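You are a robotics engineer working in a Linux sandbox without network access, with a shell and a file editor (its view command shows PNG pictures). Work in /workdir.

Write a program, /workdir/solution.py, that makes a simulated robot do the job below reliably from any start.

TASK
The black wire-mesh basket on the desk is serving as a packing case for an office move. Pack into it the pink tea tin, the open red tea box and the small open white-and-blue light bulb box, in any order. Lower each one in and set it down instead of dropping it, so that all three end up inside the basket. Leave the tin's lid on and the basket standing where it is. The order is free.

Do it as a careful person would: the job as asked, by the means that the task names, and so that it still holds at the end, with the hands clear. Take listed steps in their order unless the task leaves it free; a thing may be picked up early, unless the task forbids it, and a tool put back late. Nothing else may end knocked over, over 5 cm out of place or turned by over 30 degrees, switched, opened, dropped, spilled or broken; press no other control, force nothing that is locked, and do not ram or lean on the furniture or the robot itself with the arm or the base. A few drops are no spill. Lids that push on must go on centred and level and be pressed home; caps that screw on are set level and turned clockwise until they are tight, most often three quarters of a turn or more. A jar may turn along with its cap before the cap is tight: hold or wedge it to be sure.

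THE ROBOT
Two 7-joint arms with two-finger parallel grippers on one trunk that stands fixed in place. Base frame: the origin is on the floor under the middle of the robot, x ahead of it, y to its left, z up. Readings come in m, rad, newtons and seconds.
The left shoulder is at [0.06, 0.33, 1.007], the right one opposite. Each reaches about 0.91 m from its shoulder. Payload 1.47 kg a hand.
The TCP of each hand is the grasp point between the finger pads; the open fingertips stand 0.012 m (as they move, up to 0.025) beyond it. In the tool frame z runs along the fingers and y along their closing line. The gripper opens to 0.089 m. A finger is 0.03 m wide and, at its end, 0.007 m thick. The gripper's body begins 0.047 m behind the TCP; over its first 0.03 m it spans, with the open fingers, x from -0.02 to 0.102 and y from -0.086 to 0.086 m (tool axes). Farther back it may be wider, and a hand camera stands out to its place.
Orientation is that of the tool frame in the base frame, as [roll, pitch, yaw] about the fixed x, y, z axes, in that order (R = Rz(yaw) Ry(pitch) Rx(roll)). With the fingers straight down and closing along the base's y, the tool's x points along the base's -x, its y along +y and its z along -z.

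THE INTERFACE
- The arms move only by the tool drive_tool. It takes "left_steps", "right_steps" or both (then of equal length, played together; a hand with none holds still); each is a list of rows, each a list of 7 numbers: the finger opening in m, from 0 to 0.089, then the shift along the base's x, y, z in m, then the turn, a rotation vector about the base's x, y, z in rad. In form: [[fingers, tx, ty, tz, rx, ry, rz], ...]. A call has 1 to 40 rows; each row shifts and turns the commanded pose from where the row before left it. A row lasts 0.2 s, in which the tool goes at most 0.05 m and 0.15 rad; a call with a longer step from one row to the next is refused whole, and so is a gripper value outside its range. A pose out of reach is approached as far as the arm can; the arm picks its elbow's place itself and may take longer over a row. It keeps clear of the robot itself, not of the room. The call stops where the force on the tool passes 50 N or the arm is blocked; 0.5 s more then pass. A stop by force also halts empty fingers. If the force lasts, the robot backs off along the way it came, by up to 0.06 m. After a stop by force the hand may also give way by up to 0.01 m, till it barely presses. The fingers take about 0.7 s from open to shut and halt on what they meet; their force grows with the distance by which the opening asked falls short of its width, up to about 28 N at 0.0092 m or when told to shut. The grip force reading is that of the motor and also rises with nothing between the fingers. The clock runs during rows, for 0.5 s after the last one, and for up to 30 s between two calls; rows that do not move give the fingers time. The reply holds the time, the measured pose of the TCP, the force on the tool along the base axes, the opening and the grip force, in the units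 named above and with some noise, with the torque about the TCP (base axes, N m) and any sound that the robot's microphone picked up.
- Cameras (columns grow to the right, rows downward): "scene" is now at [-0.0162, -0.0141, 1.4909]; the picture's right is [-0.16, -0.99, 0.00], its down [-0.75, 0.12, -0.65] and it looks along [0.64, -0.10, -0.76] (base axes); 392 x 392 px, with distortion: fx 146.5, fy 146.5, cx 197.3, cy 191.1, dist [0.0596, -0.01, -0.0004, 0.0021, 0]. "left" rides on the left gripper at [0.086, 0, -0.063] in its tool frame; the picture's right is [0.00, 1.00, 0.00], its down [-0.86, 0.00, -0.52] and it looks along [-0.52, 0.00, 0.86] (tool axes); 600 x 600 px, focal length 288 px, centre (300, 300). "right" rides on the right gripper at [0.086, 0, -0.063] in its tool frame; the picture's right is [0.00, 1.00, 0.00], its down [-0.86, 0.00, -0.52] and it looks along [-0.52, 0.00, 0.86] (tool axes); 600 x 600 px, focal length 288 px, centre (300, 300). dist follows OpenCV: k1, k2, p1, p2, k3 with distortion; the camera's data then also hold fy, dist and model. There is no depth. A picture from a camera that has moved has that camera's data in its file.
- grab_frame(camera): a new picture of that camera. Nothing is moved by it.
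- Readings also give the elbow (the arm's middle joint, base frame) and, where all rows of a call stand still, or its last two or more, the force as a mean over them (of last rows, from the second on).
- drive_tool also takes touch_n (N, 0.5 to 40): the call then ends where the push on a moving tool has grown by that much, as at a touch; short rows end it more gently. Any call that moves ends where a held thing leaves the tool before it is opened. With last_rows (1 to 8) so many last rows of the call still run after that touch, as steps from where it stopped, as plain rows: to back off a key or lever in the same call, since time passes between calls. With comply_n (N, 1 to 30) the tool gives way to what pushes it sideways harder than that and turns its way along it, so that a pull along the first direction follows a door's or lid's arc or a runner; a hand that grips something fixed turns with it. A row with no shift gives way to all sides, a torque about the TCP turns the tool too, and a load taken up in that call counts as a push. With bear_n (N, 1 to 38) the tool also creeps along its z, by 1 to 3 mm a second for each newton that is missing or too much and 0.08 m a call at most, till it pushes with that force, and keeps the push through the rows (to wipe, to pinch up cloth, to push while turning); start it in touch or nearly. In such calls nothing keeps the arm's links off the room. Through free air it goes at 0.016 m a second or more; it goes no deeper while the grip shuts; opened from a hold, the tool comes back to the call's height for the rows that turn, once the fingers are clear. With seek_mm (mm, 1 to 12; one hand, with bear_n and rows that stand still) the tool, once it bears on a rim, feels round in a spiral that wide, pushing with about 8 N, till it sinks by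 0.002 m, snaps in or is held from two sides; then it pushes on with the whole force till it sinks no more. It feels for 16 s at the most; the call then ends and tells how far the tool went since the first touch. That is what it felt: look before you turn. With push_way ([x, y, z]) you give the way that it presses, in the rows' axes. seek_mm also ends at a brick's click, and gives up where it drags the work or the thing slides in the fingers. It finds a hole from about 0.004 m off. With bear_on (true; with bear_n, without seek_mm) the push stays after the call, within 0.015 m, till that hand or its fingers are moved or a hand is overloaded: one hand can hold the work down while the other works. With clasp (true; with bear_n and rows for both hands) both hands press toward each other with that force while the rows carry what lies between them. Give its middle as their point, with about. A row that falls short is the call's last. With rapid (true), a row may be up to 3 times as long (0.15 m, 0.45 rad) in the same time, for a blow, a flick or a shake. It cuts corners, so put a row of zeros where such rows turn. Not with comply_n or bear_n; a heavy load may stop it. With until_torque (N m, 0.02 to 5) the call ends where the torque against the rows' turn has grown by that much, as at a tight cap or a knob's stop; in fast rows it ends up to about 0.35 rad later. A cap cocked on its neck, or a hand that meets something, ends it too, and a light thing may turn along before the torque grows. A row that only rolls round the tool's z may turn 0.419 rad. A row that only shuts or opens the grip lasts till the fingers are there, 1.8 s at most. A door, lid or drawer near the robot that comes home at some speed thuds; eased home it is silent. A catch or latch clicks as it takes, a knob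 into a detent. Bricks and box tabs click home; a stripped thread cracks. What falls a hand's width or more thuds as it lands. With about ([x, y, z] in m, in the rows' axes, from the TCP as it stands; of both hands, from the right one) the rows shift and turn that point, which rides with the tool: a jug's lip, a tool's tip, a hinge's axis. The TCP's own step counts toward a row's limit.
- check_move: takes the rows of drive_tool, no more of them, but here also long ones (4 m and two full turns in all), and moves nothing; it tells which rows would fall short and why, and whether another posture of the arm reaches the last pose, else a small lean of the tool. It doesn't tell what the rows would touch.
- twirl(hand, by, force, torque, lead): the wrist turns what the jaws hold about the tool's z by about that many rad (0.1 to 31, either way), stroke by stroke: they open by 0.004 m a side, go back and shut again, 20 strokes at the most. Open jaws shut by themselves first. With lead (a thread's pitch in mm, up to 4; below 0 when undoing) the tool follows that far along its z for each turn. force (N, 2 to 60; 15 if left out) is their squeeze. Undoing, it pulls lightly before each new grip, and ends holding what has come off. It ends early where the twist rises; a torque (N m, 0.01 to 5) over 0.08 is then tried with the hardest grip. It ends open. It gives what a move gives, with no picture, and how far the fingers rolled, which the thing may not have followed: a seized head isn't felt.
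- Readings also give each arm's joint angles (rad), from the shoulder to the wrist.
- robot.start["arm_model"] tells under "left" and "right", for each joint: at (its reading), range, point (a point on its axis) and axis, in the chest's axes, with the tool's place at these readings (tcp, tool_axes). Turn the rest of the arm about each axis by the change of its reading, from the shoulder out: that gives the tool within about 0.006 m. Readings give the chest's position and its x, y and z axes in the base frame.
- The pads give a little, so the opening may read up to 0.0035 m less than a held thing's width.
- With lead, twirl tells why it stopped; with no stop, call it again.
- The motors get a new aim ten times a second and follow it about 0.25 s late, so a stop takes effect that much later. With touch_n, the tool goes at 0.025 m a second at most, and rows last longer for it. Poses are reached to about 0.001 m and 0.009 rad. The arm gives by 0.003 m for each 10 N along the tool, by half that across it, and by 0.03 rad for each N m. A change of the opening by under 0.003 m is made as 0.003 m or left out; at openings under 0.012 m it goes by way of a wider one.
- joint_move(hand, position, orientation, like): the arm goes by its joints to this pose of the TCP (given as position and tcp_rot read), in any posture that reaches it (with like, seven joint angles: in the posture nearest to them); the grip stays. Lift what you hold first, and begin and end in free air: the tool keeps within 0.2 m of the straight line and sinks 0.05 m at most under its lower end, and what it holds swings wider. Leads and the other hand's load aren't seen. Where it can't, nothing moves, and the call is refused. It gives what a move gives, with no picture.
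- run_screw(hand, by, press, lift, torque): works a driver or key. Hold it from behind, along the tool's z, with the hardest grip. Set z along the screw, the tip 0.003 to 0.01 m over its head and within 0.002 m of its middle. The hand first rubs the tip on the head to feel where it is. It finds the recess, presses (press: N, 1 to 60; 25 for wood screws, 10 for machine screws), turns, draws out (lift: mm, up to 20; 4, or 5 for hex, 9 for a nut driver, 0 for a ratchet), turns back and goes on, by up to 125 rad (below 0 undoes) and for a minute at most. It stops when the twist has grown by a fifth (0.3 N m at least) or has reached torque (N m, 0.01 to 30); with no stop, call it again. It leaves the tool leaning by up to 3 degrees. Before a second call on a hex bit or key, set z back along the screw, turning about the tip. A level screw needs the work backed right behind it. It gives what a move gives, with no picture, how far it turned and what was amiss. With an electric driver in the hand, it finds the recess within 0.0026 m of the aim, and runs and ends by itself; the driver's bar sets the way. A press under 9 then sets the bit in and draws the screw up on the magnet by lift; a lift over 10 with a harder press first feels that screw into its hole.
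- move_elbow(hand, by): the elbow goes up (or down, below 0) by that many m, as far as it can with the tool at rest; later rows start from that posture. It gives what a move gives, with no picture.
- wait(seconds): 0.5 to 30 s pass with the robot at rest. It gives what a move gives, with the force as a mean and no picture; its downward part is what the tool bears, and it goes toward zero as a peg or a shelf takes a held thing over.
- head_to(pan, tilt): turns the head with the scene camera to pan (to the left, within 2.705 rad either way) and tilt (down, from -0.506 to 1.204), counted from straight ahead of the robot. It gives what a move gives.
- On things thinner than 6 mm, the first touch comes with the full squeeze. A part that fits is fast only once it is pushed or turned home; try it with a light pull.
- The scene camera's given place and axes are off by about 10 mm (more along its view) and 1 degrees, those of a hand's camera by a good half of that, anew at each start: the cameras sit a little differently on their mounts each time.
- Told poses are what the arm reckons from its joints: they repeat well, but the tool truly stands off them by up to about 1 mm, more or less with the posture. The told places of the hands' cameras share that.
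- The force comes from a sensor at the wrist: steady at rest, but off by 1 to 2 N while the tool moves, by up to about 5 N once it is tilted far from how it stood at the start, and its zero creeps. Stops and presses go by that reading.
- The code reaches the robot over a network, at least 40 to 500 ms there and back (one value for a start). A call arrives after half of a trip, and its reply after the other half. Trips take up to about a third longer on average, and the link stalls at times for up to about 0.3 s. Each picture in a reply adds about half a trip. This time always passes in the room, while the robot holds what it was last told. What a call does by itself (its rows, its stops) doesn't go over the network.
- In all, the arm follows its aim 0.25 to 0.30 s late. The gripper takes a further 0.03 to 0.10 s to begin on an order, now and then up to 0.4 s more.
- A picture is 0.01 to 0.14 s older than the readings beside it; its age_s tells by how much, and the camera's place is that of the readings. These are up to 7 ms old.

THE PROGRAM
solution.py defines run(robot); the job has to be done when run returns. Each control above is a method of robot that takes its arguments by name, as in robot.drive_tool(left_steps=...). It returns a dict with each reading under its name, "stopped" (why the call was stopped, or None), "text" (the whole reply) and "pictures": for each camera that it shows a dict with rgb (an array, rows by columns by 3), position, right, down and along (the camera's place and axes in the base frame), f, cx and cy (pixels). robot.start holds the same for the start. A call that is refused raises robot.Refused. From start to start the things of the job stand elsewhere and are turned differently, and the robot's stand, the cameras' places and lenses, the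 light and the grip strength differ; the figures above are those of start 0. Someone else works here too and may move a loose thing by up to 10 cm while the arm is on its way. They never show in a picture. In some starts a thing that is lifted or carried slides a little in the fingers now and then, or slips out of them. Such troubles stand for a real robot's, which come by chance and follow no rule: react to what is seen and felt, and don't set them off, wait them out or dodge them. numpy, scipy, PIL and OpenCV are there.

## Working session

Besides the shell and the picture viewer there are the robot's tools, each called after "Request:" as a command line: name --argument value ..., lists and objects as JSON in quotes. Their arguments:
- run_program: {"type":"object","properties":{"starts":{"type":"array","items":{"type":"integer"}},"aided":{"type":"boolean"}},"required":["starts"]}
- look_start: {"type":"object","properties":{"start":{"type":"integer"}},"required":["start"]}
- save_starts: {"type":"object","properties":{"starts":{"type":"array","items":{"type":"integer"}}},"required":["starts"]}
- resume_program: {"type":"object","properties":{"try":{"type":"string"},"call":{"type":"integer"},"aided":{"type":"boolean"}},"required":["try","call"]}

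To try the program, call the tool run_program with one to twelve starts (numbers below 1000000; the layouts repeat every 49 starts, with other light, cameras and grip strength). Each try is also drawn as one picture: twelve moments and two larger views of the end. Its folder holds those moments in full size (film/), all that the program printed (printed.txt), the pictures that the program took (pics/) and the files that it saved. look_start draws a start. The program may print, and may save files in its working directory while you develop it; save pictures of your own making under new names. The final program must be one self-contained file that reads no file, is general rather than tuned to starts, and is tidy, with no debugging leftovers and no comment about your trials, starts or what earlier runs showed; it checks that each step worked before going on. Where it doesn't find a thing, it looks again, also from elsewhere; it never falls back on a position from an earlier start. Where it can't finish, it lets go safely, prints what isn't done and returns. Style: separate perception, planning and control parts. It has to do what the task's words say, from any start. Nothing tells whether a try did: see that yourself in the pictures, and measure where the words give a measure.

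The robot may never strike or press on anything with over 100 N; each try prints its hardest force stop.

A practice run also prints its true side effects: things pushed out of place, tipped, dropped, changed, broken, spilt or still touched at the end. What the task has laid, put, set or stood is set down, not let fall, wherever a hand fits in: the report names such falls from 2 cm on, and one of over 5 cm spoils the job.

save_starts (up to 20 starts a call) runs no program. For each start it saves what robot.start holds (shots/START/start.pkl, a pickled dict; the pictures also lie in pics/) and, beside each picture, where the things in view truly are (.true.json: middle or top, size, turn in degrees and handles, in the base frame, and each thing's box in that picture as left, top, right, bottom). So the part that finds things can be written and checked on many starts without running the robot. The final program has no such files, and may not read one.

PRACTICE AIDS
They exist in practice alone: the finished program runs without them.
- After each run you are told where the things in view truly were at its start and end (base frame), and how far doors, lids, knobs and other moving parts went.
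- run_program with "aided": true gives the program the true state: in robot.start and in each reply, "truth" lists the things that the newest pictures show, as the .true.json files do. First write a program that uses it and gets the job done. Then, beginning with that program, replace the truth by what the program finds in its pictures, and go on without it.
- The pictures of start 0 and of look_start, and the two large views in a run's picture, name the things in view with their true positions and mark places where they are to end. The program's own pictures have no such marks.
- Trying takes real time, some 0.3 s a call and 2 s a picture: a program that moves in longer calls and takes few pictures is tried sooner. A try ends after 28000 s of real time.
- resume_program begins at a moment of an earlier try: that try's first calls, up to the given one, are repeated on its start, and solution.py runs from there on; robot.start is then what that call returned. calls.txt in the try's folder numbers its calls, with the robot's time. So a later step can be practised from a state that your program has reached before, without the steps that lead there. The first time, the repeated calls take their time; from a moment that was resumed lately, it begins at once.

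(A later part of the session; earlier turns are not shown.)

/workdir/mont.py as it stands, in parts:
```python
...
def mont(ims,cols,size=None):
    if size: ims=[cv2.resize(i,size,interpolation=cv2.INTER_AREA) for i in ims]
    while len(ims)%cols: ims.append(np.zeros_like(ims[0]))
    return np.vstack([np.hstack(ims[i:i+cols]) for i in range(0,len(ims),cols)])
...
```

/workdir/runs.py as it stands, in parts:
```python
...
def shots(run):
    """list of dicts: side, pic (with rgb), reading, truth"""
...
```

View /workdir/viz/a.png

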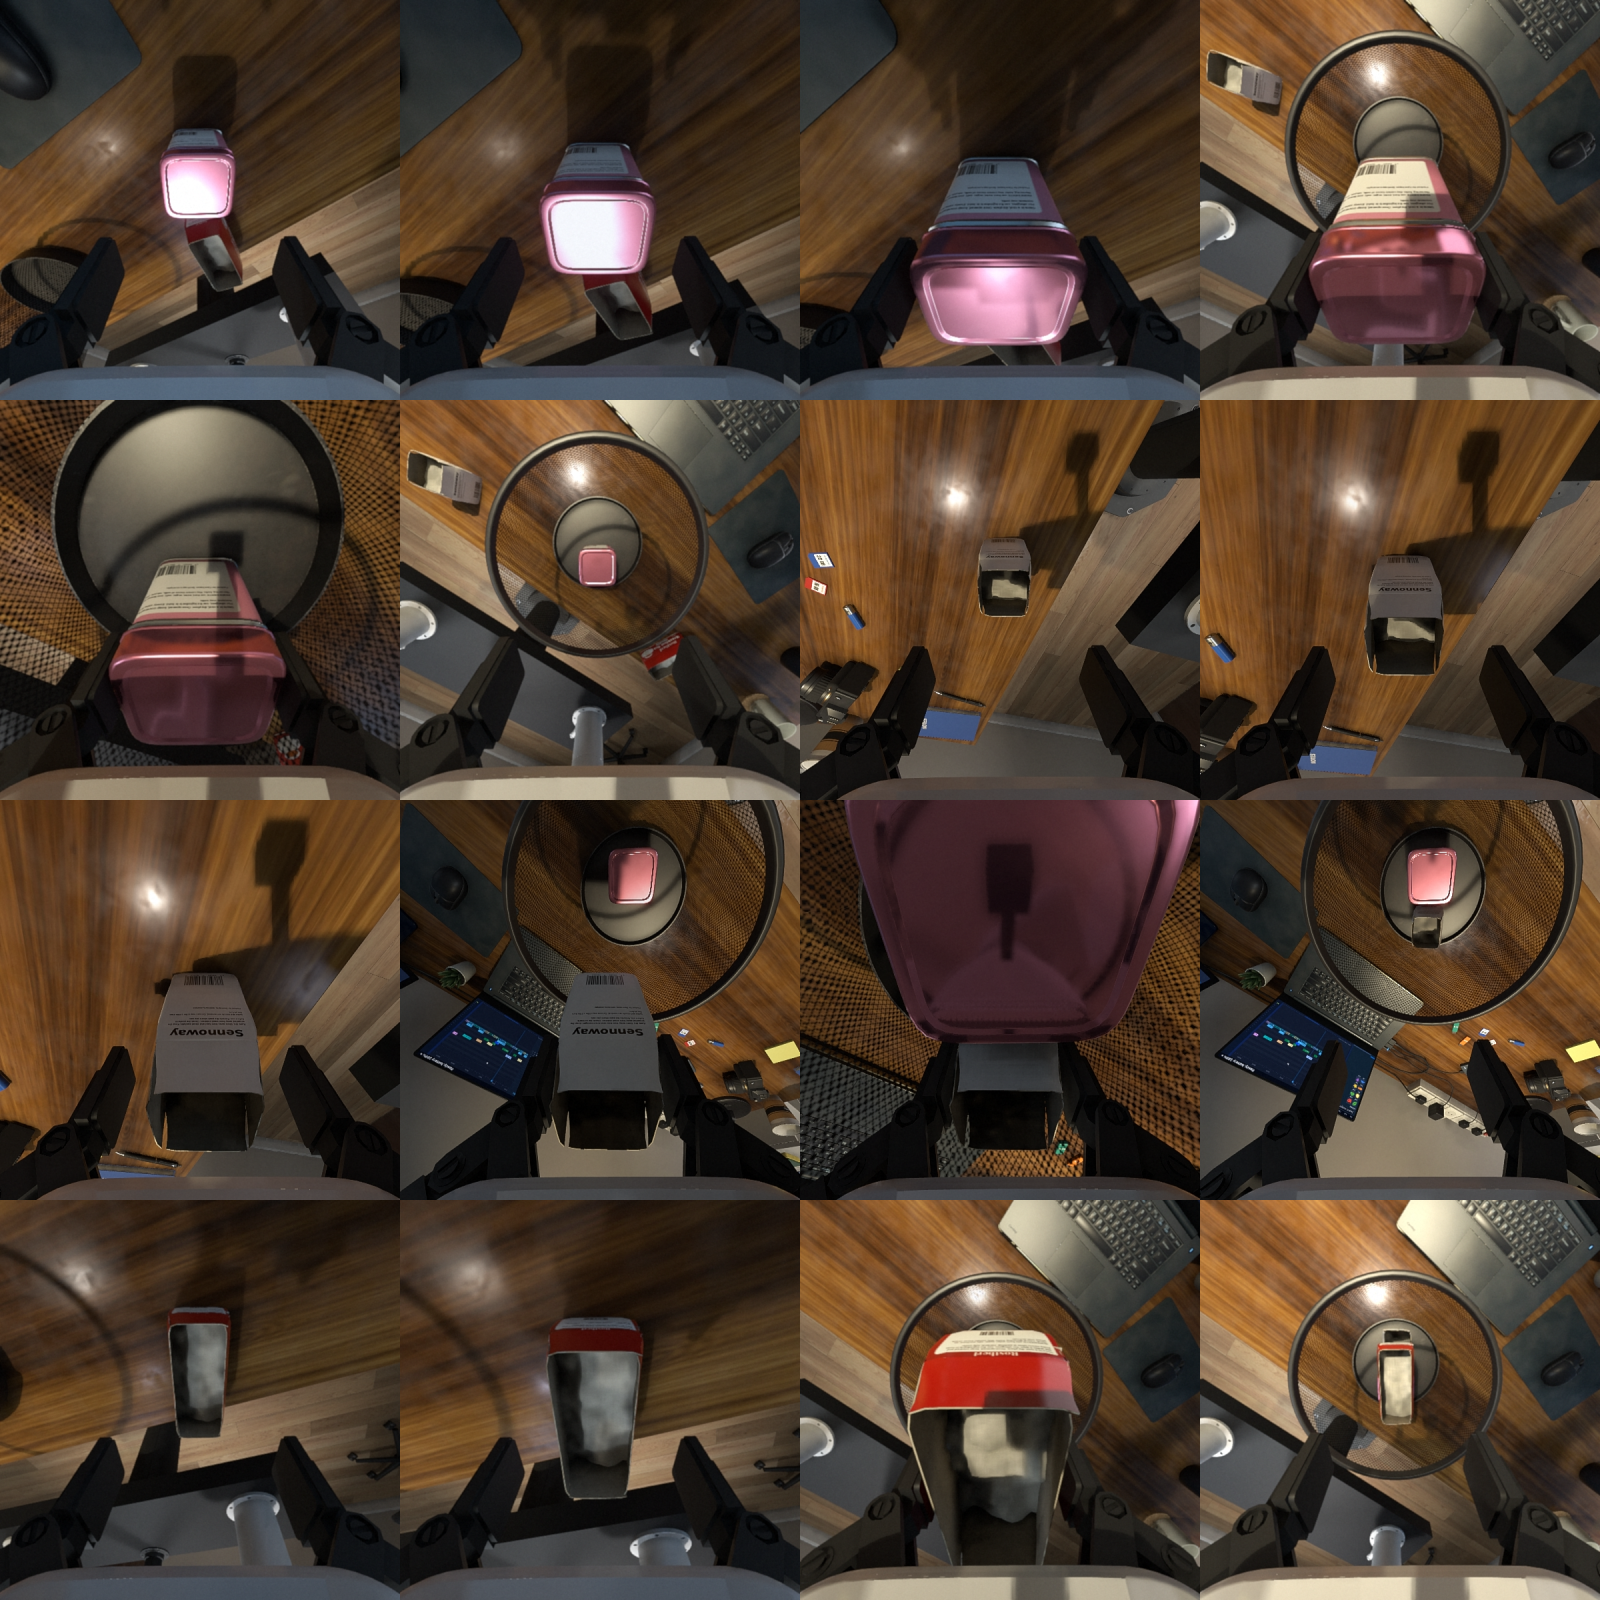

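```bash
cd /workdir; ls; ls runs; cat src/a_head.py; cat src/c_plan.py
```

```text
cal.py
exp1.py
exp2.py
explib.py
fk.py
mock0.py
mont.py
pics
runs
runs.py
shots
solution.py
src
start0
summ.py
t1.py
tplan.py
util.py
viz
003_start0
004_start0
005_start1
005_start10
005_start2
005_start26
005_start3
005_start4
006_start1
006_start10
006_start2
006_start26
006_start3
006_start4
"""Packs the tea tin, the light bulb box and the tea box into the mesh basket.

The tin and the bulb box are stood side by side on the basket's floor and the tea
box is laid on top of them, since the hand cannot bring the low tea box down to
the floor without the wrist meeting the rim. A thing that the packing arm cannot
reach is first set down, by the other arm, on a free part of the desk.

Parts: measures, perception, planning, control, the job.
"""
import itertools
from dataclasses import dataclass, replace

import cv2
import numpy as np
from scipy import ndimage
from scipy.optimize import least_squares
from scipy.spatial.transform import Rotation

# =============================================================================
# Measures (metres, radians, base frame)
# =============================================================================

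DESK = 0.75
BASKET_FLOOR = DESK + 0.005
BASKET_RIM = DESK + 0.29
FOOT_RADIUS, RIM_RADIUS = 0.106, 0.127

TIN, BULB, TEA = "tea tin", "light bulb box", "tea box"
PACKING_ORDER = (TIN, BULB, TEA)
SIZE = {TIN: (0.082, 0.082, 0.116), BULB: (0.062, 0.062, 0.118), TEA: (0.140, 0.066, 0.078)}

SIDES = ("left", "right")
OUTWARD = {"left": 1.0, "right": -1.0}
SHOULDER = {side: np.array([0.06, 0.33 * OUTWARD[side], 1.007]) for side in SIDES}
UPPER_ARM, FOREARM, FOREARM_KINK = 0.2977, 0.3512, 0.22
WRIST_BACK, WRIST_ASIDE, ARM_RADIUS = 0.247, 0.076, 0.048
FULL_OPENING = 0.089
CAMERA_ON_TOOL = np.array([0.086, 0.0, -0.063])


def wrap(angle, period=2 * np.pi):
    """The equivalent of an angle that is nearest to zero."""
    return (angle + period / 2) % period - period / 2


def heading(angle):
    return np.stack([np.cos(angle), np.sin(angle)], -1)


def unit(vectors):
    return vectors / np.maximum(np.linalg.norm(vectors, axis=-1, keepdims=True), 1e-9)


def grid(*axes):
    """All combinations of the axes' values, one to a row."""
    return np.array(list(itertools.product(*axes)), float)


@dataclass(frozen=True)
class Box:
    """A thing at rest: middle, heading of its first edge, edges (the last upright), level it stands on."""
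    x: float
    y: float
    yaw: float
    size: tuple
    base: float = DESK

    @property
    def xy(self):
        return np.array([self.x, self.y])

    @property
    def top(self):
        return self.base + self.size[2]

    @property
    def middle(self):
        return np.array([self.x, self.y, self.base + self.size[2] / 2])

    @property
    def axes(self):
        c, s = np.cos(self.yaw), np.sin(self.yaw)
        return np.array([[c, -s, 0], [s, c, 0], [0, 0, 1]])

    def points(self, fractions):
        """Points given in fractions (-1 to 1) of the half edges."""
        return self.middle + (fractions * np.array(self.size) / 2) @ self.axes.T

    def distance(self, points):
        """Signed distance of points from the surface."""
        excess = np.abs((points - self.middle) @ self.axes) - np.array(self.size) / 2
        return np.linalg.norm(np.maximum(excess, 0), axis=-1) + np.minimum(excess.max(-1), 0)


CORNERS = grid((-1, 1), (-1, 1), (-1, 1))


# =============================================================================
# Planning
#
# A hand's pose is (x, y, z, yaw, pitch): the TCP, the heading of the camera's
# side of the tool, and the swing of the fingers from plumb toward that heading.
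# Where a pose is too far for the arm, the tool also leans outward as needed.
# =============================================================================

CARRY_HEIGHT = BASKET_RIM + 0.14
USABLE_REACH = 0.632
USABLE_TWIST = 2.65
GRIP_DEPTH = {TIN: 0.014, BULB: 0.014, TEA: 0.020}
SIDE_ROOM = 0.007
FIRST_SLOT_OFFSET = 0.036
AMPLE_ROOM, FAIR_ROOM, LEAST_ROOM = 0.020, 0.007, 0.001
SKIN = np.array([f for f in grid(np.linspace(-1, 1, 5), np.linspace(-1, 1, 5), (-1, 1))
                 if np.abs(f[:2]).max() == 1])


def bearing(side, xy):
    """Heading from a shoulder to points."""
    offset = np.asarray(xy)[..., :2] - SHOULDER[side][:2]
    return np.arctan2(offset[..., 1], offset[..., 0])


def span(side, xy):
    return np.linalg.norm(np.asarray(xy)[..., :2] - SHOULDER[side][:2], axis=-1)


def upright_axes(yaw, pitch):
    """Tool axes (columns) without any lean."""
    angles = np.stack(np.broadcast_arrays(np.pi, -np.asarray(pitch), yaw), -1)
    return Rotation.from_euler("xyz", angles).as_matrix()


def wrist_of(side, tcp, finger_way):
    flange = tcp - WRIST_BACK * finger_way
    out = flange - SHOULDER[side]
    return flange - WRIST_ASIDE * unit(out - finger_way * (out * finger_way).sum(-1, keepdims=True))


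def tool_axes(side, poses):
    """Tool axes of poses with the least outward lean that brings each within reach, and that lean."""
    axes = upright_axes(poses[:, 3], poses[:, 4])
    hinge = np.c_[heading(bearing(side, poses) - np.pi / 2), np.zeros(len(poses))]

    def leaning(lean):
        return Rotation.from_rotvec(hinge * lean[:, None]).as_matrix() @ axes

    def too_far(lean):
        wrist = wrist_of(side, poses[:, :3], leaning(lean)[:, :, 2])
        return np.linalg.norm(wrist - SHOULDER[side], axis=1) > USABLE_REACH

    low = np.zeros(len(poses))
    high = np.where(too_far(low), 1.0, 0.0)
    for _ in range(9 if high.any() else 0):
        middle = (low + high) / 2
        far = too_far(middle)
        low, high = np.where(far, middle, low), np.where(far, high, middle)
    return leaning(high), high


def arm_spine(side, poses, axes):
    """Points along the middle of the wrist and the forearm, with the elbow up."""
    finger_way = axes[:, :, 2]
    wrist = wrist_of(side, poses[:, :3], finger_way)
    out = wrist - SHOULDER[side]
    length = np.linalg.norm(out, axis=1)
    bend = np.arccos(np.clip((FOREARM ** 2 + length ** 2 - UPPER_ARM ** 2) / (2 * FOREARM * length), -1, 1))
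    slope = bend - np.arcsin(out[:, 2] / length) + FOREARM_KINK - 0.08
    back = np.c_[-unit(out[:, :2]) * np.cos(slope)[:, None], np.sin(slope)]
    forearm = wrist[:, None] + np.linspace(0, 0.32, 17)[:, None] * back[:, None]
    neck = poses[:, None, :3] - np.linspace(0.10, WRIST_BACK, 6)[:, None] * finger_way[:, None]
    return np.concatenate([forearm, neck], 1)


def finger_points(opening):
    profile = ((0.0, 0.02), (0.007, 0.02), (0.013, -0.015), (0.022, -0.03), (0.0415, -0.047), (0.0415, -0.07))
    return np.array([(x, way * (opening / 2 + out), z)
                     for x in (-0.015, 0.015) for way in (-1, 1) for out, z in profile])


PALM_POINTS = np.vstack([grid((-0.02, 0.02), (-0.05, -0.025, 0, 0.025, 0.05), (-0.047,)),
                         grid((-0.04, 0.04), (-0.035, 0, 0.035), (-0.08,)),
                         grid((0.06, 0.08, 0.102), (-0.02, 0, 0.02), (-0.047,)),
                         grid((0.102,), (-0.02, 0.02), (-0.08,))])


def basket_distance(points, centre, inside):
    """Distance of points from the basket's wall, negative on its wrong side."""
    radial = np.linalg.norm(points[..., :2] - centre, axis=-1) - FOOT_RADIUS
    height = points[..., 2] - DESK
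    flare, depth = RIM_RADIUS - FOOT_RADIUS, BASKET_RIM - DESK
    share = np.clip((radial * flare + height * depth) / (flare ** 2 + depth ** 2), 0, 1)
    distance = np.hypot(radial - share * flare, height - share * depth)
    wrong = (share < 1) & ((radial > share * flare) == inside)
    return np.where(wrong, -distance, distance) - 0.003


@dataclass(frozen=True)
class Grip:
    """How a thing sits in a hand: its edges (along the hand's heading, across the jaws,
    upright), the hand's pitch, and the TCP's place ahead of its middle and under its top."""
    size: tuple
    pitch: float
    ahead: float
    depth: float

    @property
    def release_opening(self):
        return min(FULL_OPENING, self.size[1] + 2 * SIDE_ROOM)

    def poses(self, places, base):
        """Hand poses that have the thing resting at places (x, y, hand's yaw) on a level."""
        xy = places[:, :2] + self.ahead * heading(places[:, 2])
        z = np.full(len(places), base + self.size[2] - self.depth)
        return np.c_[xy, z, places[:, 2], np.full(len(places), self.pitch)]

    def box_at(self, pose, base):
        x, y = pose[:2] - self.ahead * heading(pose[3])
        return Box(x, y, pose[3], self.size, base)

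    def in_tool(self, fractions):
        """Points of the thing in the tool frame."""
        box = Box(-self.ahead, 0.0, 0.0, self.size, self.depth - self.size[2])
        return box.points(fractions) @ upright_axes(0.0, self.pitch)


@dataclass(frozen=True)
class Station:
    """A hand's pose at a thing or at a place for it, reached straight down from the carrying height."""
    side: str
    grip: Grip
    pose: np.ndarray
    base: float
    room: float
    cost: float

    @property
    def box(self):
        return self.grip.box_at(self.pose, self.base)


def raised(pose, z):
    return np.r_[pose[:2], z, pose[3:]]


class Planner:
    """Chooses grips and places that keep hand, arm and load clear of all that the scene knows of."""

    def __init__(self, scene, name):
        self.scene, self.name = scene, name
        self.others = [box for other, box in scene.boxes.items() if other != name]
        self.packed = [box for box in self.others if scene.in_basket(box)]

    def room(self, side, grip, poses, opening, base, inside):
        """Least free distance at each pose, and how deep the hand dips into unexplored space."""
        axes, _ = tool_axes(side, poses)
        local = np.vstack([finger_points(opening), PALM_POINTS])
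        hand, load = (poses[:, None, :3] + np.einsum("nij,kj->nki", axes, points)
                      for points in (local, grip.in_tool(SKIN)))
        spine = arm_spine(side, poses, axes)
        gaps = [basket_distance(hand, self.scene.basket, inside), hand[..., 2] - DESK,
                basket_distance(load, self.scene.basket, inside),
                basket_distance(spine, self.scene.basket, inside) - ARM_RADIUS]
        for box in self.others:
            gaps += [box.distance(hand), box.distance(spine) - ARM_RADIUS]
            if box.top > base + 0.01:
                gaps.append(box.distance(load) + (0 if inside else FAIR_ROOM))
        dip = np.zeros(len(poses)) if inside else self.scene.clutter.dip(hand).max(1)
        return np.concatenate(gaps, 1).min(1), dip

    def stations(self, side, grip, places, base, opening, inside, keep=6):
        """The best of the places (x, y, yaw) as stations, each judged over its whole way down."""
        places = places.copy()
        twist = wrap(places[:, 2] - bearing(side, places))
        places[:, 2] = bearing(side, places) + twist
        poses = grip.poses(places, base)
        _, lean = tool_axes(side, poses + [0, 0, 0.04, 0, 0])
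        usable = (lean == 0) & (np.abs(twist) < USABLE_TWIST)
        poses, twist = poses[usable], twist[usable]
        if not len(poses):
            return []
        room, _ = self.room(side, grip, poses, opening, base, inside)
        found = []
        for i in np.argsort(-room)[:keep]:
            column = np.array([raised(poses[i], z) for z in np.arange(poses[i, 2], CARRY_HEIGHT, 0.02)])
            rooms, dips = self.room(side, grip, column, opening, base, inside)
            cost = (100 * (AMPLE_ROOM - min(rooms.min(), AMPLE_ROOM)) + 40 * dips.max()
                    + 2 * abs(grip.pitch) + 0.5 * max(abs(twist[i]) - 1.8, 0)
                    + 5 * max(span(side, poses[i]) - 0.6, 0))
            found.append(Station(side, grip, poses[i], base, rooms.min(), cost))
        return sorted(found, key=lambda station: station.cost)

    def grasps(self, side, box, pitches=(0.0, -0.25, 0.25, -0.5, 0.5)):
        """All ways in which a hand can take a thing, the best first."""
        found = []
        for quarter, pitch in itertools.product((0, 1), pitches):
            size = (box.size[quarter], box.size[1 - quarter], box.size[2])
            if size[1] > FULL_OPENING - 0.006:
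                continue
            grip = Grip(size, pitch, 0.010, GRIP_DEPTH[self.name])
            own = Box(-grip.ahead, 0.0, 0.0, size, grip.depth - size[2])
            if own.distance(PALM_POINTS @ upright_axes(0.0, pitch).T).min() < FAIR_ROOM:
                continue
            places = np.array([(box.x, box.y, box.yaw + (quarter + half) * np.pi / 2) for half in (0, 2)])
            found += self.stations(side, grip, places, box.base, FULL_OPENING, self.scene.in_basket(box))
        return sorted((s for s in found if s.room > LEAST_ROOM), key=lambda station: station.cost)

    def floor_places(self):
        """Places on the basket's floor; the first thing goes to one side and leaves the other free."""
        centre = self.scene.basket
        if self.packed:
            steps = np.arange(-0.06, 0.061, 0.004)
            offsets = np.array([o for o in grid(steps, steps) if 0.035 < np.hypot(*o) < 0.062])
            offsets = offsets[np.min([b.distance(np.c_[centre + offsets, np.full(len(offsets), b.middle[2])])
                                      for b in self.packed], 0) > 0.03]
            return np.array([(*(centre + o), np.arctan2(-o[1], -o[0]) + turn)
                             for o in offsets for turn in np.linspace(-0.3, 0.3, 7)]).reshape(-1, 3)
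        nearest = min(SIDES, key=lambda side: span(side, centre))
        yaws = bearing(nearest, centre) + (grid((-1, 1), np.linspace(1.2, 1.94, 5))).prod(1)
        return np.c_[centre - FIRST_SLOT_OFFSET * heading(yaws), yaws]

    def top_places(self, support):
        """Places on top of a packed thing, with the middle well within its upper face."""
        inward = self.scene.basket - support.xy
        xy = support.xy + unit(inward) * min(np.linalg.norm(inward), min(support.size[:2]) / 4)
        return np.array([(*xy, support.yaw + quarter * np.pi / 2) for quarter in range(4)])

    def slot(self, side, grip, least=FAIR_ROOM):
        """The best station for setting the held thing down in the basket, on its floor if that can be."""
        levels = [(self.floor_places(), BASKET_FLOOR)]
        if self.packed:
            highest = max(box.top for box in self.packed)
            support = max((box for box in self.packed if box.top > highest - 0.008), key=lambda b: min(b.size[:2]))
            if highest + grip.size[2] < BASKET_RIM:
                levels.append((self.top_places(support), highest))
        for places, base in levels:
            found = [s for s in self.stations(side, grip, places, base, grip.release_opening, True)
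                     if s.room > least] if len(places) else []
            if found:
                return found[0]
            if base == BASKET_FLOOR and self.name != TEA and grip.size[2] > grip.size[0]:
                break
        return None

    def direct(self, side, box, least=FAIR_ROOM):
        """(grasp, slot) with which one arm packs a thing, or None."""
        slots, plans = {}, []
        for grasp in self.grasps(side, box):
            if grasp.grip not in slots:
                slots[grasp.grip] = self.slot(side, grasp.grip, least)
            if slots[grasp.grip] and grasp.room > least:
                plans.append((grasp, slots[grasp.grip]))
        return min(plans, key=plan_cost, default=None)

    def desk_spots(self, side, packer, near):
        """Free spots of the desk that both arms reach, the handiest first."""
        spots = grid(np.arange(0.42, 0.66, 0.02), np.arange(-0.6, 0.61, 0.02))
        spans = np.stack([span(side, spots), span(packer, spots)])
        from_basket = np.linalg.norm(spots - self.scene.basket, axis=1)
        from_things = np.min([np.full(len(spots), 1.0)] + [
            box.distance(np.c_[spots, np.full(len(spots), box.middle[2])]) for box in self.others], 0)
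        free = ((spans.max(0) < 0.69) & (spans.min(0) > 0.33) & (from_basket > 0.21) & (from_things > 0.09)
                & self.scene.clutter.is_bare(spots))
        cost = (10 * np.maximum(spans.max(0) - 0.6, 0) + 10 * np.maximum(0.27 - from_basket, 0)
                + 10 * np.maximum(0.15 - from_things, 0) + 10 * np.maximum(0.47 - spots[:, 0], 0)
                + 0.3 * np.linalg.norm(spots - near, axis=1))
        return spots[free][np.argsort(cost[free])]

    def staging(self, side, grip, packer, near):
        """A station on the desk at which to leave the held thing so that the packer can pack it."""
        for spot in self.desk_spots(side, packer, near)[:30:3]:
            middle = (bearing(side, spot) + bearing(packer, spot)) / 2
            places = np.array([(*spot, middle + turn) for turn in np.linspace(-1.6, 1.6, 5)])
            for station in self.stations(side, grip, places, DESK, FULL_OPENING, False):
                if station.room > FAIR_ROOM and self.direct(packer, station.box):
                    return station
        return None

    def next_move(self, box):
        """(grasp, packer): how to take a thing, and which arm is to bring it into the basket."""
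        plans = [plan for plan in (self.direct(side, box) for side in SIDES) if plan]
        best = min(plans, key=plan_cost, default=None)
        if best and plan_cost(best) < 3.0:
            return best[0], best[0].side
        packer = min(SIDES, key=lambda side: span(side, self.scene.basket))
        grasps = sorted((g for side in SIDES for g in self.grasps(side, box)), key=lambda g: g.cost)
        for grasp in grasps[:3]:
            if best and best[0].cost < grasp.cost + 0.5 and best[0].side == packer:
                break
            if self.staging(grasp.side, grasp.grip, packer, box.xy):
                return grasp, (packer if grasp.side != packer else None)
        plans = plans or [plan for plan in (self.direct(side, box, LEAST_ROOM) for side in SIDES) if plan]
        best = min(plans, key=plan_cost, default=None)
        return (best[0], best[0].side) if best else (None, None)


def plan_cost(plan):
    return sum(station.cost for station in plan)
```

```bash
cd /workdir; cat src/d_ctrl.py; cat src/e_stub.py; cat src/dev.py; cat cal.py; cat util.py runs.py mont.py
```

```text
# =============================================================================
# Control
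# =============================================================================

ROW_SHIFT, ROW_TURN, ROWS_PER_CALL = 0.045, 0.135, 40
GENTLE_SHIFT = 0.005
TOUCH_FORCE = 3.5


class Setback(Exception):
    """A step did not work out; the job looks again and carries on."""


class Hand:
    """One arm with its gripper and camera."""

    def __init__(self, robot, side):
        self.robot, self.side = robot, side
        self.reading = robot.start
        self.opening = FULL_OPENING
        yaw = np.arctan2(self.axes[1, 0], self.axes[0, 0])
        way = np.sign(robot.start["arm_model"][side]["axis"][6][2])
        wound = bearing(side, self.position) + way * self.read("joint angles")[6]
        self.pose = np.r_[self.position, wound + wrap(yaw - wound), 0.0]

    def read(self, what):
        return self.reading[f"{self.side}_{what}"]

    @property
    def position(self):
        return np.array(self.read("position"))

    @property
    def axes(self):
        return Rotation.from_euler("xyz", self.read("tcp_rot")).as_matrix()

    @property
    def gap(self):
        return self.read("finger_gap")

    def drive(self, rows, **options):
        rows = [[float(self.opening), *map(float, row)] for row in rows]
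        self.reading = self.robot.drive_tool(**{f"{self.side}_steps": rows}, **options)
        return self.reading["stopped"] is None

    def sample_path(self, waypoints, shift):
        """Poses from here through the waypoints, near enough to each other to be rows."""
        poses, start = [], np.r_[self.position, self.pose[3:]]
        for end in waypoints:
            count = int(np.linalg.norm(end[:3] - start[:3]) / shift) + 1
            while True:
                leg = np.linspace(start, end, count + 1)
                axes = Rotation.from_matrix(tool_axes(self.side, leg)[0])
                if (axes[1:] * axes[:-1].inv()).magnitude().max() < ROW_TURN:
                    break
                count += 1 + count // 8
            poses.extend(leg[1:])
            start = end
        return np.array(poses)

    def move(self, *waypoints, shift=ROW_SHIFT, touch=None):
        """Goes through the waypoints; tells whether it got to the last without being stopped."""
        poses = self.sample_path([np.array(w, float) for w in waypoints], shift)
        axes = Rotation.from_matrix(tool_axes(self.side, poses)[0])
        places = np.vstack([self.position, poses[:, :3]])
        turns = Rotation.concatenate([Rotation.from_matrix([self.axes]), axes])
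        rows = []
        for row in np.c_[np.diff(places, axis=0), (turns[1:] * turns[:-1].inv()).as_rotvec()]:
            parts = int(np.linalg.norm(row[3:]) / 0.145) + 1
            rows += [row / parts] * parts
        options = {"touch_n": touch} if touch else {}
        for first in range(0, len(rows), ROWS_PER_CALL):
            if not self.drive(rows[first:first + ROWS_PER_CALL], **options):
                off = (np.linalg.norm(poses[:, :3] - self.position, axis=1)
                       + 0.1 * (axes * Rotation.from_matrix(self.axes).inv()).magnitude())
                self.pose = np.r_[self.position, poses[np.argmin(off), 3:]]
                return False
        self.pose = poses[-1]
        return np.linalg.norm(self.position - self.pose[:3]) < 0.01

    def feel_down(self, z):
        """Lowers the hand slowly toward a height; tells whether it met something first."""
        return not self.move(raised(self.pose, z), shift=GENTLE_SHIFT, touch=TOUCH_FORCE)

    def set_fingers(self, opening):
        self.opening = opening
        self.drive([np.zeros(6)] * 3)
        if opening > 0 and self.gap < opening - 0.003:
            self.drive([np.zeros(6)] * 3)

    def snapshot(self):
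        return self.robot.grab_frame(camera=self.side)


def camera_pose(place, yaw, pitch):
    """The hand's pose that has its camera at a place."""
    return np.r_[place - upright_axes(yaw, pitch) @ CAMERA_ON_TOOL, yaw, pitch]

SURVEY = (((0.45, 0.40, 1.32), -1.2, 0.30), ((0.52, 0.15, 1.32), -0.3, 0.55),
          ((0.42, 0.33, 1.30), 0.0, 0.80), ((0.52, 0.50, 1.28), 1.0, 0.35))
class Cl:
    def dip(s,p):
        return np.maximum(0,np.minimum(0.94-p[...,2],0.07-np.linalg.norm(p[...,:2]-s.flask,axis=-1)))*3
    def is_bare(s,xy): return np.ones(len(xy),bool)
class Scene:
    def __init__(s): s.boxes={};s.clutter=Cl();s.clutter.flask=np.array([0.7,-0.62]);s.tilt={}
    def in_basket(s,b): return np.linalg.norm(b.xy-s.basket)<0.11
    def update(s,r,tag=''):
        for t in r['truth']:
            n=t['name']
            if n=='waste paper basket': s.basket=np.array(t['centre'][:2])
            if n=='coffee flask': s.clutter.flask=np.array(t['centre'][:2])
            if n in SIZE:
                s.boxes[n]=Box(*t['centre'][:2],np.radians(t['yaw']),SIZE[n],t['foot_top_z'][0]);s.tilt[n]=t['tilt']
        if tag: print('  ',tag,r.get('time'),[(t['name'][-6:],t['centre'],t['yaw'],t['tilt']) for t in r['truth'] if t['name'] in list(SIZE)+['lid','waste paper basket']])
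def run(robot):
    hands={s:Hand(robot,s) for s in SIDES};sc=Scene();sc.update(robot.start)
    def park(h):
        o=OUTWARD[h.side];h.move(raised(h.pose,max(h.pose[2],CARRY_HEIGHT)),[0.30,0.47*o,1.22,0.3*o,0.2])
    for side in ('right','left'):
        h=hands[side];o=OUTWARD[side]
        h.move(np.r_[h.pose[0],h.pose[1]+0.08*o,h.pose[2:]])
        for (x,y,z),yaw,pitch in SURVEY:
            h.move(camera_pose([x,y*o,z],yaw*o,pitch));sc.update(h.snapshot())
        park(h)
    def inhand(h,n,tag):
        r=h.snapshot();sc.update(r);t=[t for t in r['truth'] if t['name']==n]
        print('  ',tag,h.reading['time'],'gap',h.gap,'F',h.read('wrist_force'),h.read('wrist_torque'),'rel',np.round(h.axes.T@(np.array(t[0]['centre'])-h.position),4) if t else None,t and t[0]['tilt'],'lean',round(np.degrees(np.arccos(min(1,-h.axes[2,2])))))
    cur=None
    for n in PACKING_ORDER:
        for attempt in range(5):
            box=sc.boxes[n]
            if sc.in_basket(box): break
            if sc.tilt[n]>20: print('lying',n);break
            g,packer=Planner(sc,n).next_move(box)
            if g is None: print('no plan');break
            h=hands[g.side]
            if cur is not None and cur is not h: park(cur)
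            cur=h
            print(n,'attempt',attempt,g.side,packer,np.round(g.pose,3),round(g.room,3))
            h.opening=FULL_OPENING
            h.move(raised(h.pose,max(h.pose[2],CARRY_HEIGHT)),raised(g.pose,CARRY_HEIGHT),raised(g.pose,box.top+0.11))
            def moved(tag):
                sc.update(h.snapshot());d=np.linalg.norm(sc.boxes[n].xy-box.xy)
                if d>0.002: print('   MOVED at',tag,h.reading['time'],round(d,3));return True
            if moved('hover'): continue
            h.move(raised(g.pose,box.top+0.035),shift=0.025)
            if moved('pre'): continue
            if h.feel_down(g.pose[2]): print('   touched',h.position);moved('touch');continue
            if moved('grasp'): continue
            h.set_fingers(0.0);inhand(h,n,'closed')
            try:
                def chk(tag):
                    if h.gap<0.05: raise Setback(tag)
                h.move(raised(g.pose,CARRY_HEIGHT),shift=0.035);chk('lift');inhand(h,n,'lifted')
                pl=Planner(sc,n)
                s=(pl.slot(g.side,g.grip) or pl.slot(g.side,g.grip,LEAST_ROOM)) if packer==g.side else pl.staging(g.side,g.grip,packer or g.side,box.xy)
                h.move(raised(s.pose,CARRY_HEIGHT),shift=0.035);chk('carry');inhand(h,n,'over')
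                if packer!=g.side: h.move(raised(s.pose,s.pose[2]+0.05),shift=0.03);chk('lower')
                t=h.feel_down(s.pose[2]-0.008);print('   down',t,np.round(h.position-s.pose[:3],4),'room',round(s.room,3));chk('down');inhand(h,n,'down')
            except Setback as e:
                print('   LOST',e,h.reading['time'],h.position,h.reading['text'][-300:])
                h.set_fingers(FULL_OPENING);sc.update(h.snapshot(),'lost')
                h.move(raised(h.pose,max(h.pose[2],CARRY_HEIGHT)));xy=h.pose[:2]
                for dy in (-0.12,0.12):
                    c=np.r_[min(xy[0],0.55),xy[1]+dy,1.3];h.move(camera_pose(c,bearing(h.side,c),0.55));sc.update(h.snapshot(),'search')
                continue
            h.set_fingers(s.grip.release_opening)
            h.move(raised(h.pose,h.pose[2]+0.04),shift=0.015);h.move(raised(s.pose,CARRY_HEIGHT if packer==g.side else s.box.top+0.15));sc.update(h.snapshot(),'placed')
    c=np.r_[sc.basket,1.28];cur.move(raised(cur.pose,CARRY_HEIGHT),camera_pose(c,bearing(cur.side,c),0.55));sc.update(cur.snapshot(),'final');park(cur)


# ---- development recorder
import pickle, traceback
class Recorder:
    def __init__(s, robot):
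        s.r = robot; s.start = robot.start; s.Refused = robot.Refused; s.log = [('start', {}, s.strip(robot.start))]; s.last = robot.start
    def strip(s, r):
        r = dict(r)
        if 'pictures' in r: r['pictures'] = {c: {k: v for k, v in p.items() if k != 'rgb'} for c, p in r['pictures'].items()}
        return r
    def __getattr__(s, n):
        def f(**k):
            r = getattr(s.r, n)(**k); s.log.append((n, k, s.strip(r)))
            if 'truth' in r and n == 'grab_frame': s.last = r
            if r.get('stopped') and 'changed by as much' not in r['stopped']: print('   STOP', r.get('time'), r['stopped'])
            if 'sound' in r or 'heard' in r.get('text', ''): print('   SOUND', r.get('time'), r.get('sound'))
            return r
        return f
_run = run
def run(robot):
    rec = Recorder(robot)
    import contextlib
    try:
        with open('dev.txt', 'w', buffering=1) as f, contextlib.redirect_stdout(f): _run(rec)
    except Exception: print(traceback.format_exc()[-700:])
    finally: pickle.dump(rec.log, open('log.pkl', 'wb'))
import numpy as np, cv2, pickle, time, itertools
from scipy.spatial.transform import Rotation as Rot
from scipy.optimize import least_squares
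DESK=0.75
class View:
    def __init__(s,pic,mount=None):
        s.rgb=pic['rgb'];s.f=pic['f'];s.c=np.array([pic['cx'],pic['cy']])-0.5
        s.R0=np.stack([pic['right'],pic['down'],pic['along']],1);s.p0=np.array(pic['position']);s.set(np.zeros(6) if mount is None else mount)
    def set(s,m):
        s.R=s.R0@Rot.from_rotvec(m[3:]).as_matrix();s.p=s.p0+s.R0@m[:3]
    def proj(s,P):
        q=(P-s.p)@s.R;return s.c+s.f*q[...,:2]/np.maximum(q[...,2:],1e-3)
    def rays(s,uv):
        d=np.concatenate([(uv-s.c)/s.f,np.ones(uv.shape[:-1]+(1,))],-1)@s.R.T;return d/np.linalg.norm(d,axis=-1,keepdims=True)
    def plane(s,uv,z=DESK):
        d=s.rays(uv);return s.p+d*((z-s.p[2])/np.minimum(d[...,2:],-1e-3))
    def rect(s,x0,x1,y0,y1,res,z=DESK,img=None):
        X,Y=np.meshgrid(np.arange(x0,x1,res),np.arange(y0,y1,res),indexing='ij')
        uv=s.proj(np.stack([X,Y,np.full_like(X,z)],-1)).astype(np.float32)
        return cv2.remap(s.rgb if img is None else img,uv[...,0],uv[...,1],cv2.INTER_LINEAR)
def calib(views,verbose=True):
    res=0.002;x0,y0=0.3,-1.0
    m=np.zeros(6)
    free=np.full((600,600),255,np.uint8);free[520:]=0;cv2.fillPoly(free,[np.array([[0,440],[120,335],[205,335],[205,600],[0,600]]),np.array([[600,440],[480,335],[375,335],[375,600],[600,600]])],0)
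    for it,search in enumerate((25,5)):
        G=[];M=[]
        for v in views:
            v.set(m)
            g=np.log(cv2.cvtColor(v.rgb,cv2.COLOR_RGB2GRAY).astype(np.float32)+8)
            g=v.rect(x0,1.15,y0,1.0,res,img=g);G.append(cv2.GaussianBlur(g,(0,0),0.8)-cv2.GaussianBlur(g,(0,0),5))
            M.append(cv2.erode(v.rect(x0,1.15,y0,1.0,res,img=free),np.ones((21,21),np.uint8),borderValue=0)==255)
        pairs=[]
        for i,j in itertools.combinations(range(len(views)),2):
            both=(M[i]&M[j]).astype(np.uint8)
            pts=cv2.goodFeaturesToTrack(G[i],150,0.002,8,mask=both,blockSize=9)
            A=[];B=[];h=9
            for c,r in ([] if pts is None else pts[:,0].astype(int)):
                if min(r,c)<h+search or r+h+search>=G[j].shape[0] or c+h+search>=G[j].shape[1]:continue
                S=cv2.matchTemplate(G[j][r-h-search:r+h+search+1,c-h-search:c+h+search+1],G[i][r-h:r+h+1,c-h:c+h+1],cv2.TM_CCOEFF_NORMED)
                a,b=np.unravel_index(S.argmax(),S.shape)
                if S[a,b]<0.75 or min(a,b)==0 or max(a,b)==2*search:continue
                da=(S[a-1,b]-S[a+1,b])/2/(S[a-1,b]+S[a+1,b]-2*S[a,b]);db=(S[a,b-1]-S[a,b+1])/2/(S[a,b-1]+S[a,b+1]-2*S[a,b])
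                A.append([x0+r*res,y0+c*res,DESK]);B.append([x0+(r+a+da-search)*res,y0+(c+b+db-search)*res,DESK])
            if A:pairs.append((views[i],views[j],views[i].proj(np.array(A)),views[j].proj(np.array(B))))
        def resid(m,plane=True):
            for v in views:v.set(m)
            E=[];P=[]
            for a,b,ua,ub in pairs:
                pa,pb=a.plane(ua),b.plane(ub)
                base=b.p-a.p;n=np.cross(base,pa-a.p)[:,:2];n/=np.linalg.norm(n,axis=1,keepdims=True)
                d=(pb-pa)[:,:2];E.append((d*n).sum(1));P.append(d[:,0]*n[:,1]-d[:,1]*n[:,0])
            return np.concatenate(E+P+[m[:3]/0.008*0.0005,m[3:]/0.012*0.0005])
        for sc in ((0.01,0.003,0.001) if it==0 else (0.0005,)):
            r=least_squares(resid,m,loss='cauchy',f_scale=sc,x_scale=0.01);m=r.x
        e=resid(m)[:-6].reshape(2,-1)
        if verbose:print(it,np.round(m[:3]*1000,1),np.round(np.degrees(m[3:]),2),e.shape[1],(np.abs(e)<0.001).mean(1),np.median(np.abs(e),1)*1000,[len(p[2]) for p in pairs])
    return m
if __name__=='__main__':
    log=pickle.load(open('runs/003_start0/log.pkl','rb'))
    from util import load
    d,th=load(0)
    for h in ('left','right'):
        V={t:View(r['pictures'][h]) for hh,t,r in log if hh==h and h in r.get('pictures',{})}
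        V['s']=View(d['pictures'][h])
        for sub in (['v1','v2','v3','v4'],['s','v1','v2','v3','v4'],['s','v2','v3','v4'],['s','v1','v3'],['s','v3']):
            t=time.time();print(h,sub);calib([V[k] for k in sub]);print(time.time()-t)
import json,pickle,cv2,numpy as np
def load(s):
    d=pickle.load(open(f'/workdir/shots/{s}/start.pkl','rb'))
    th={}
    for c in ['scene','left','right']:
        for t in json.load(open(f'/workdir/shots/{s}/pics/000_{c}.true.json'))['things']:
            th[t['name']]=t
    return d,th
def proj(p,P):
    P=np.asarray(P,float)-np.asarray(p['position'])
    z=P@np.asarray(p['along']); x=P@np.asarray(p['right'])/z; y=P@np.asarray(p['down'])/z
    if 'dist' in p:
        k1,k2,p1,p2,k3=p['dist']; r2=x*x+y*y; g=1+k1*r2+k2*r2**2+k3*r2**3
        x,y=x*g+2*p1*x*y+p2*(r2+2*x*x), y*g+p1*(r2+2*y*y)+2*p2*x*y
    return np.stack([p['cx']+p['f']*x,p['cy']+p.get('fy',p['f'])*y],-1)
def rectify(p,c,z,half,res=0.0005):
    n=int(2*half/res); a=(np.arange(n)-n/2+0.5)*res
    X,Y=np.meshgrid(c[0]-a,c[1]-a,indexing='ij')
    uv=proj(p,np.stack([X,Y,np.full_like(X,z)],-1)).astype(np.float32)
    return cv2.remap(p['rgb'],uv[...,0]-0.5,uv[...,1]-0.5,cv2.INTER_CUBIC)
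def gam(im,g=0.6): return (255*(im/255.)**g).astype(np.uint8)
import pickle,glob,cv2,numpy as np
def shots(run):
    """list of dicts: side, pic (with rgb), reading, truth"""
    log=pickle.load(open(f'/workdir/runs/{run}/log.pkl','rb'))
    files=[f for f in sorted(glob.glob(f'/workdir/runs/{run}/pics/*.png')) if not f.split('/')[-1].startswith('000')]
    out=[];last=log[0][2]
    for n,k,r in log:
        if n=='grab_frame':
            f=files[len(out)];assert k['camera'] in f
            pic=dict(r['pictures'][k['camera']]);pic['rgb']=cv2.imread(f)[...,::-1].copy()
            out.append(dict(side=k['camera'],pic=pic,reading=last,truth={t['name']:t for t in r.get('truth',[])},file=f))
        elif 'time' in r: last=r
    return out
import sys,cv2,numpy as np
def mont(ims,cols,size=None):
    if size: ims=[cv2.resize(i,size,interpolation=cv2.INTER_AREA) for i in ims]
    while len(ims)%cols: ims.append(np.zeros_like(ims[0]))
    return np.vstack([np.hstack(ims[i:i+cols]) for i in range(0,len(ims),cols)])
if __name__=='__main__':
    out=sys.argv[1]; cols=int(sys.argv[2]); sz=int(sys.argv[3])
    cv2.imwrite(out,mont([cv2.imread(f) for f in sys.argv[4:]],cols,(sz,sz)))
```

```bash
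cd /workdir; mkdir -p viz; python3 - <<'E'
from runs import *;from mont import mont
ims=[]
for r in ['006_start1','006_start10']:
    S=shots(r)
    ims+=[s['pic']['rgb'][...,::-1] for s in S[:8]]
cv2.imwrite('viz/a.png',mont(ims,4,(450,450)))
S=shots('006_start1');print(S[0]['truth']['tea tin'] if 'tea tin' in S[0]['truth'] else S[0]['truth']); print(len(S))
print(S[0]['pic'].keys())
E
nproc; python3 -c "import cv2,scipy,numpy;print(cv2.__version__,scipy.__version__,numpy.__version__)"
```

```text
{'name': 'tea tin', 'centre': [0.687, -0.078, 0.806], 'size': [0.074, 0.074, 0.113], 'yaw': -39.0, 'tilt': 0, 'foot_top_z': [0.75, 0.863]}
49
dict_keys(['position', 'right', 'down', 'along', 'f', 'cx', 'cy', 'age_s', 'rgb'])
2
4.12.0 1.16.1 2.3.5
```

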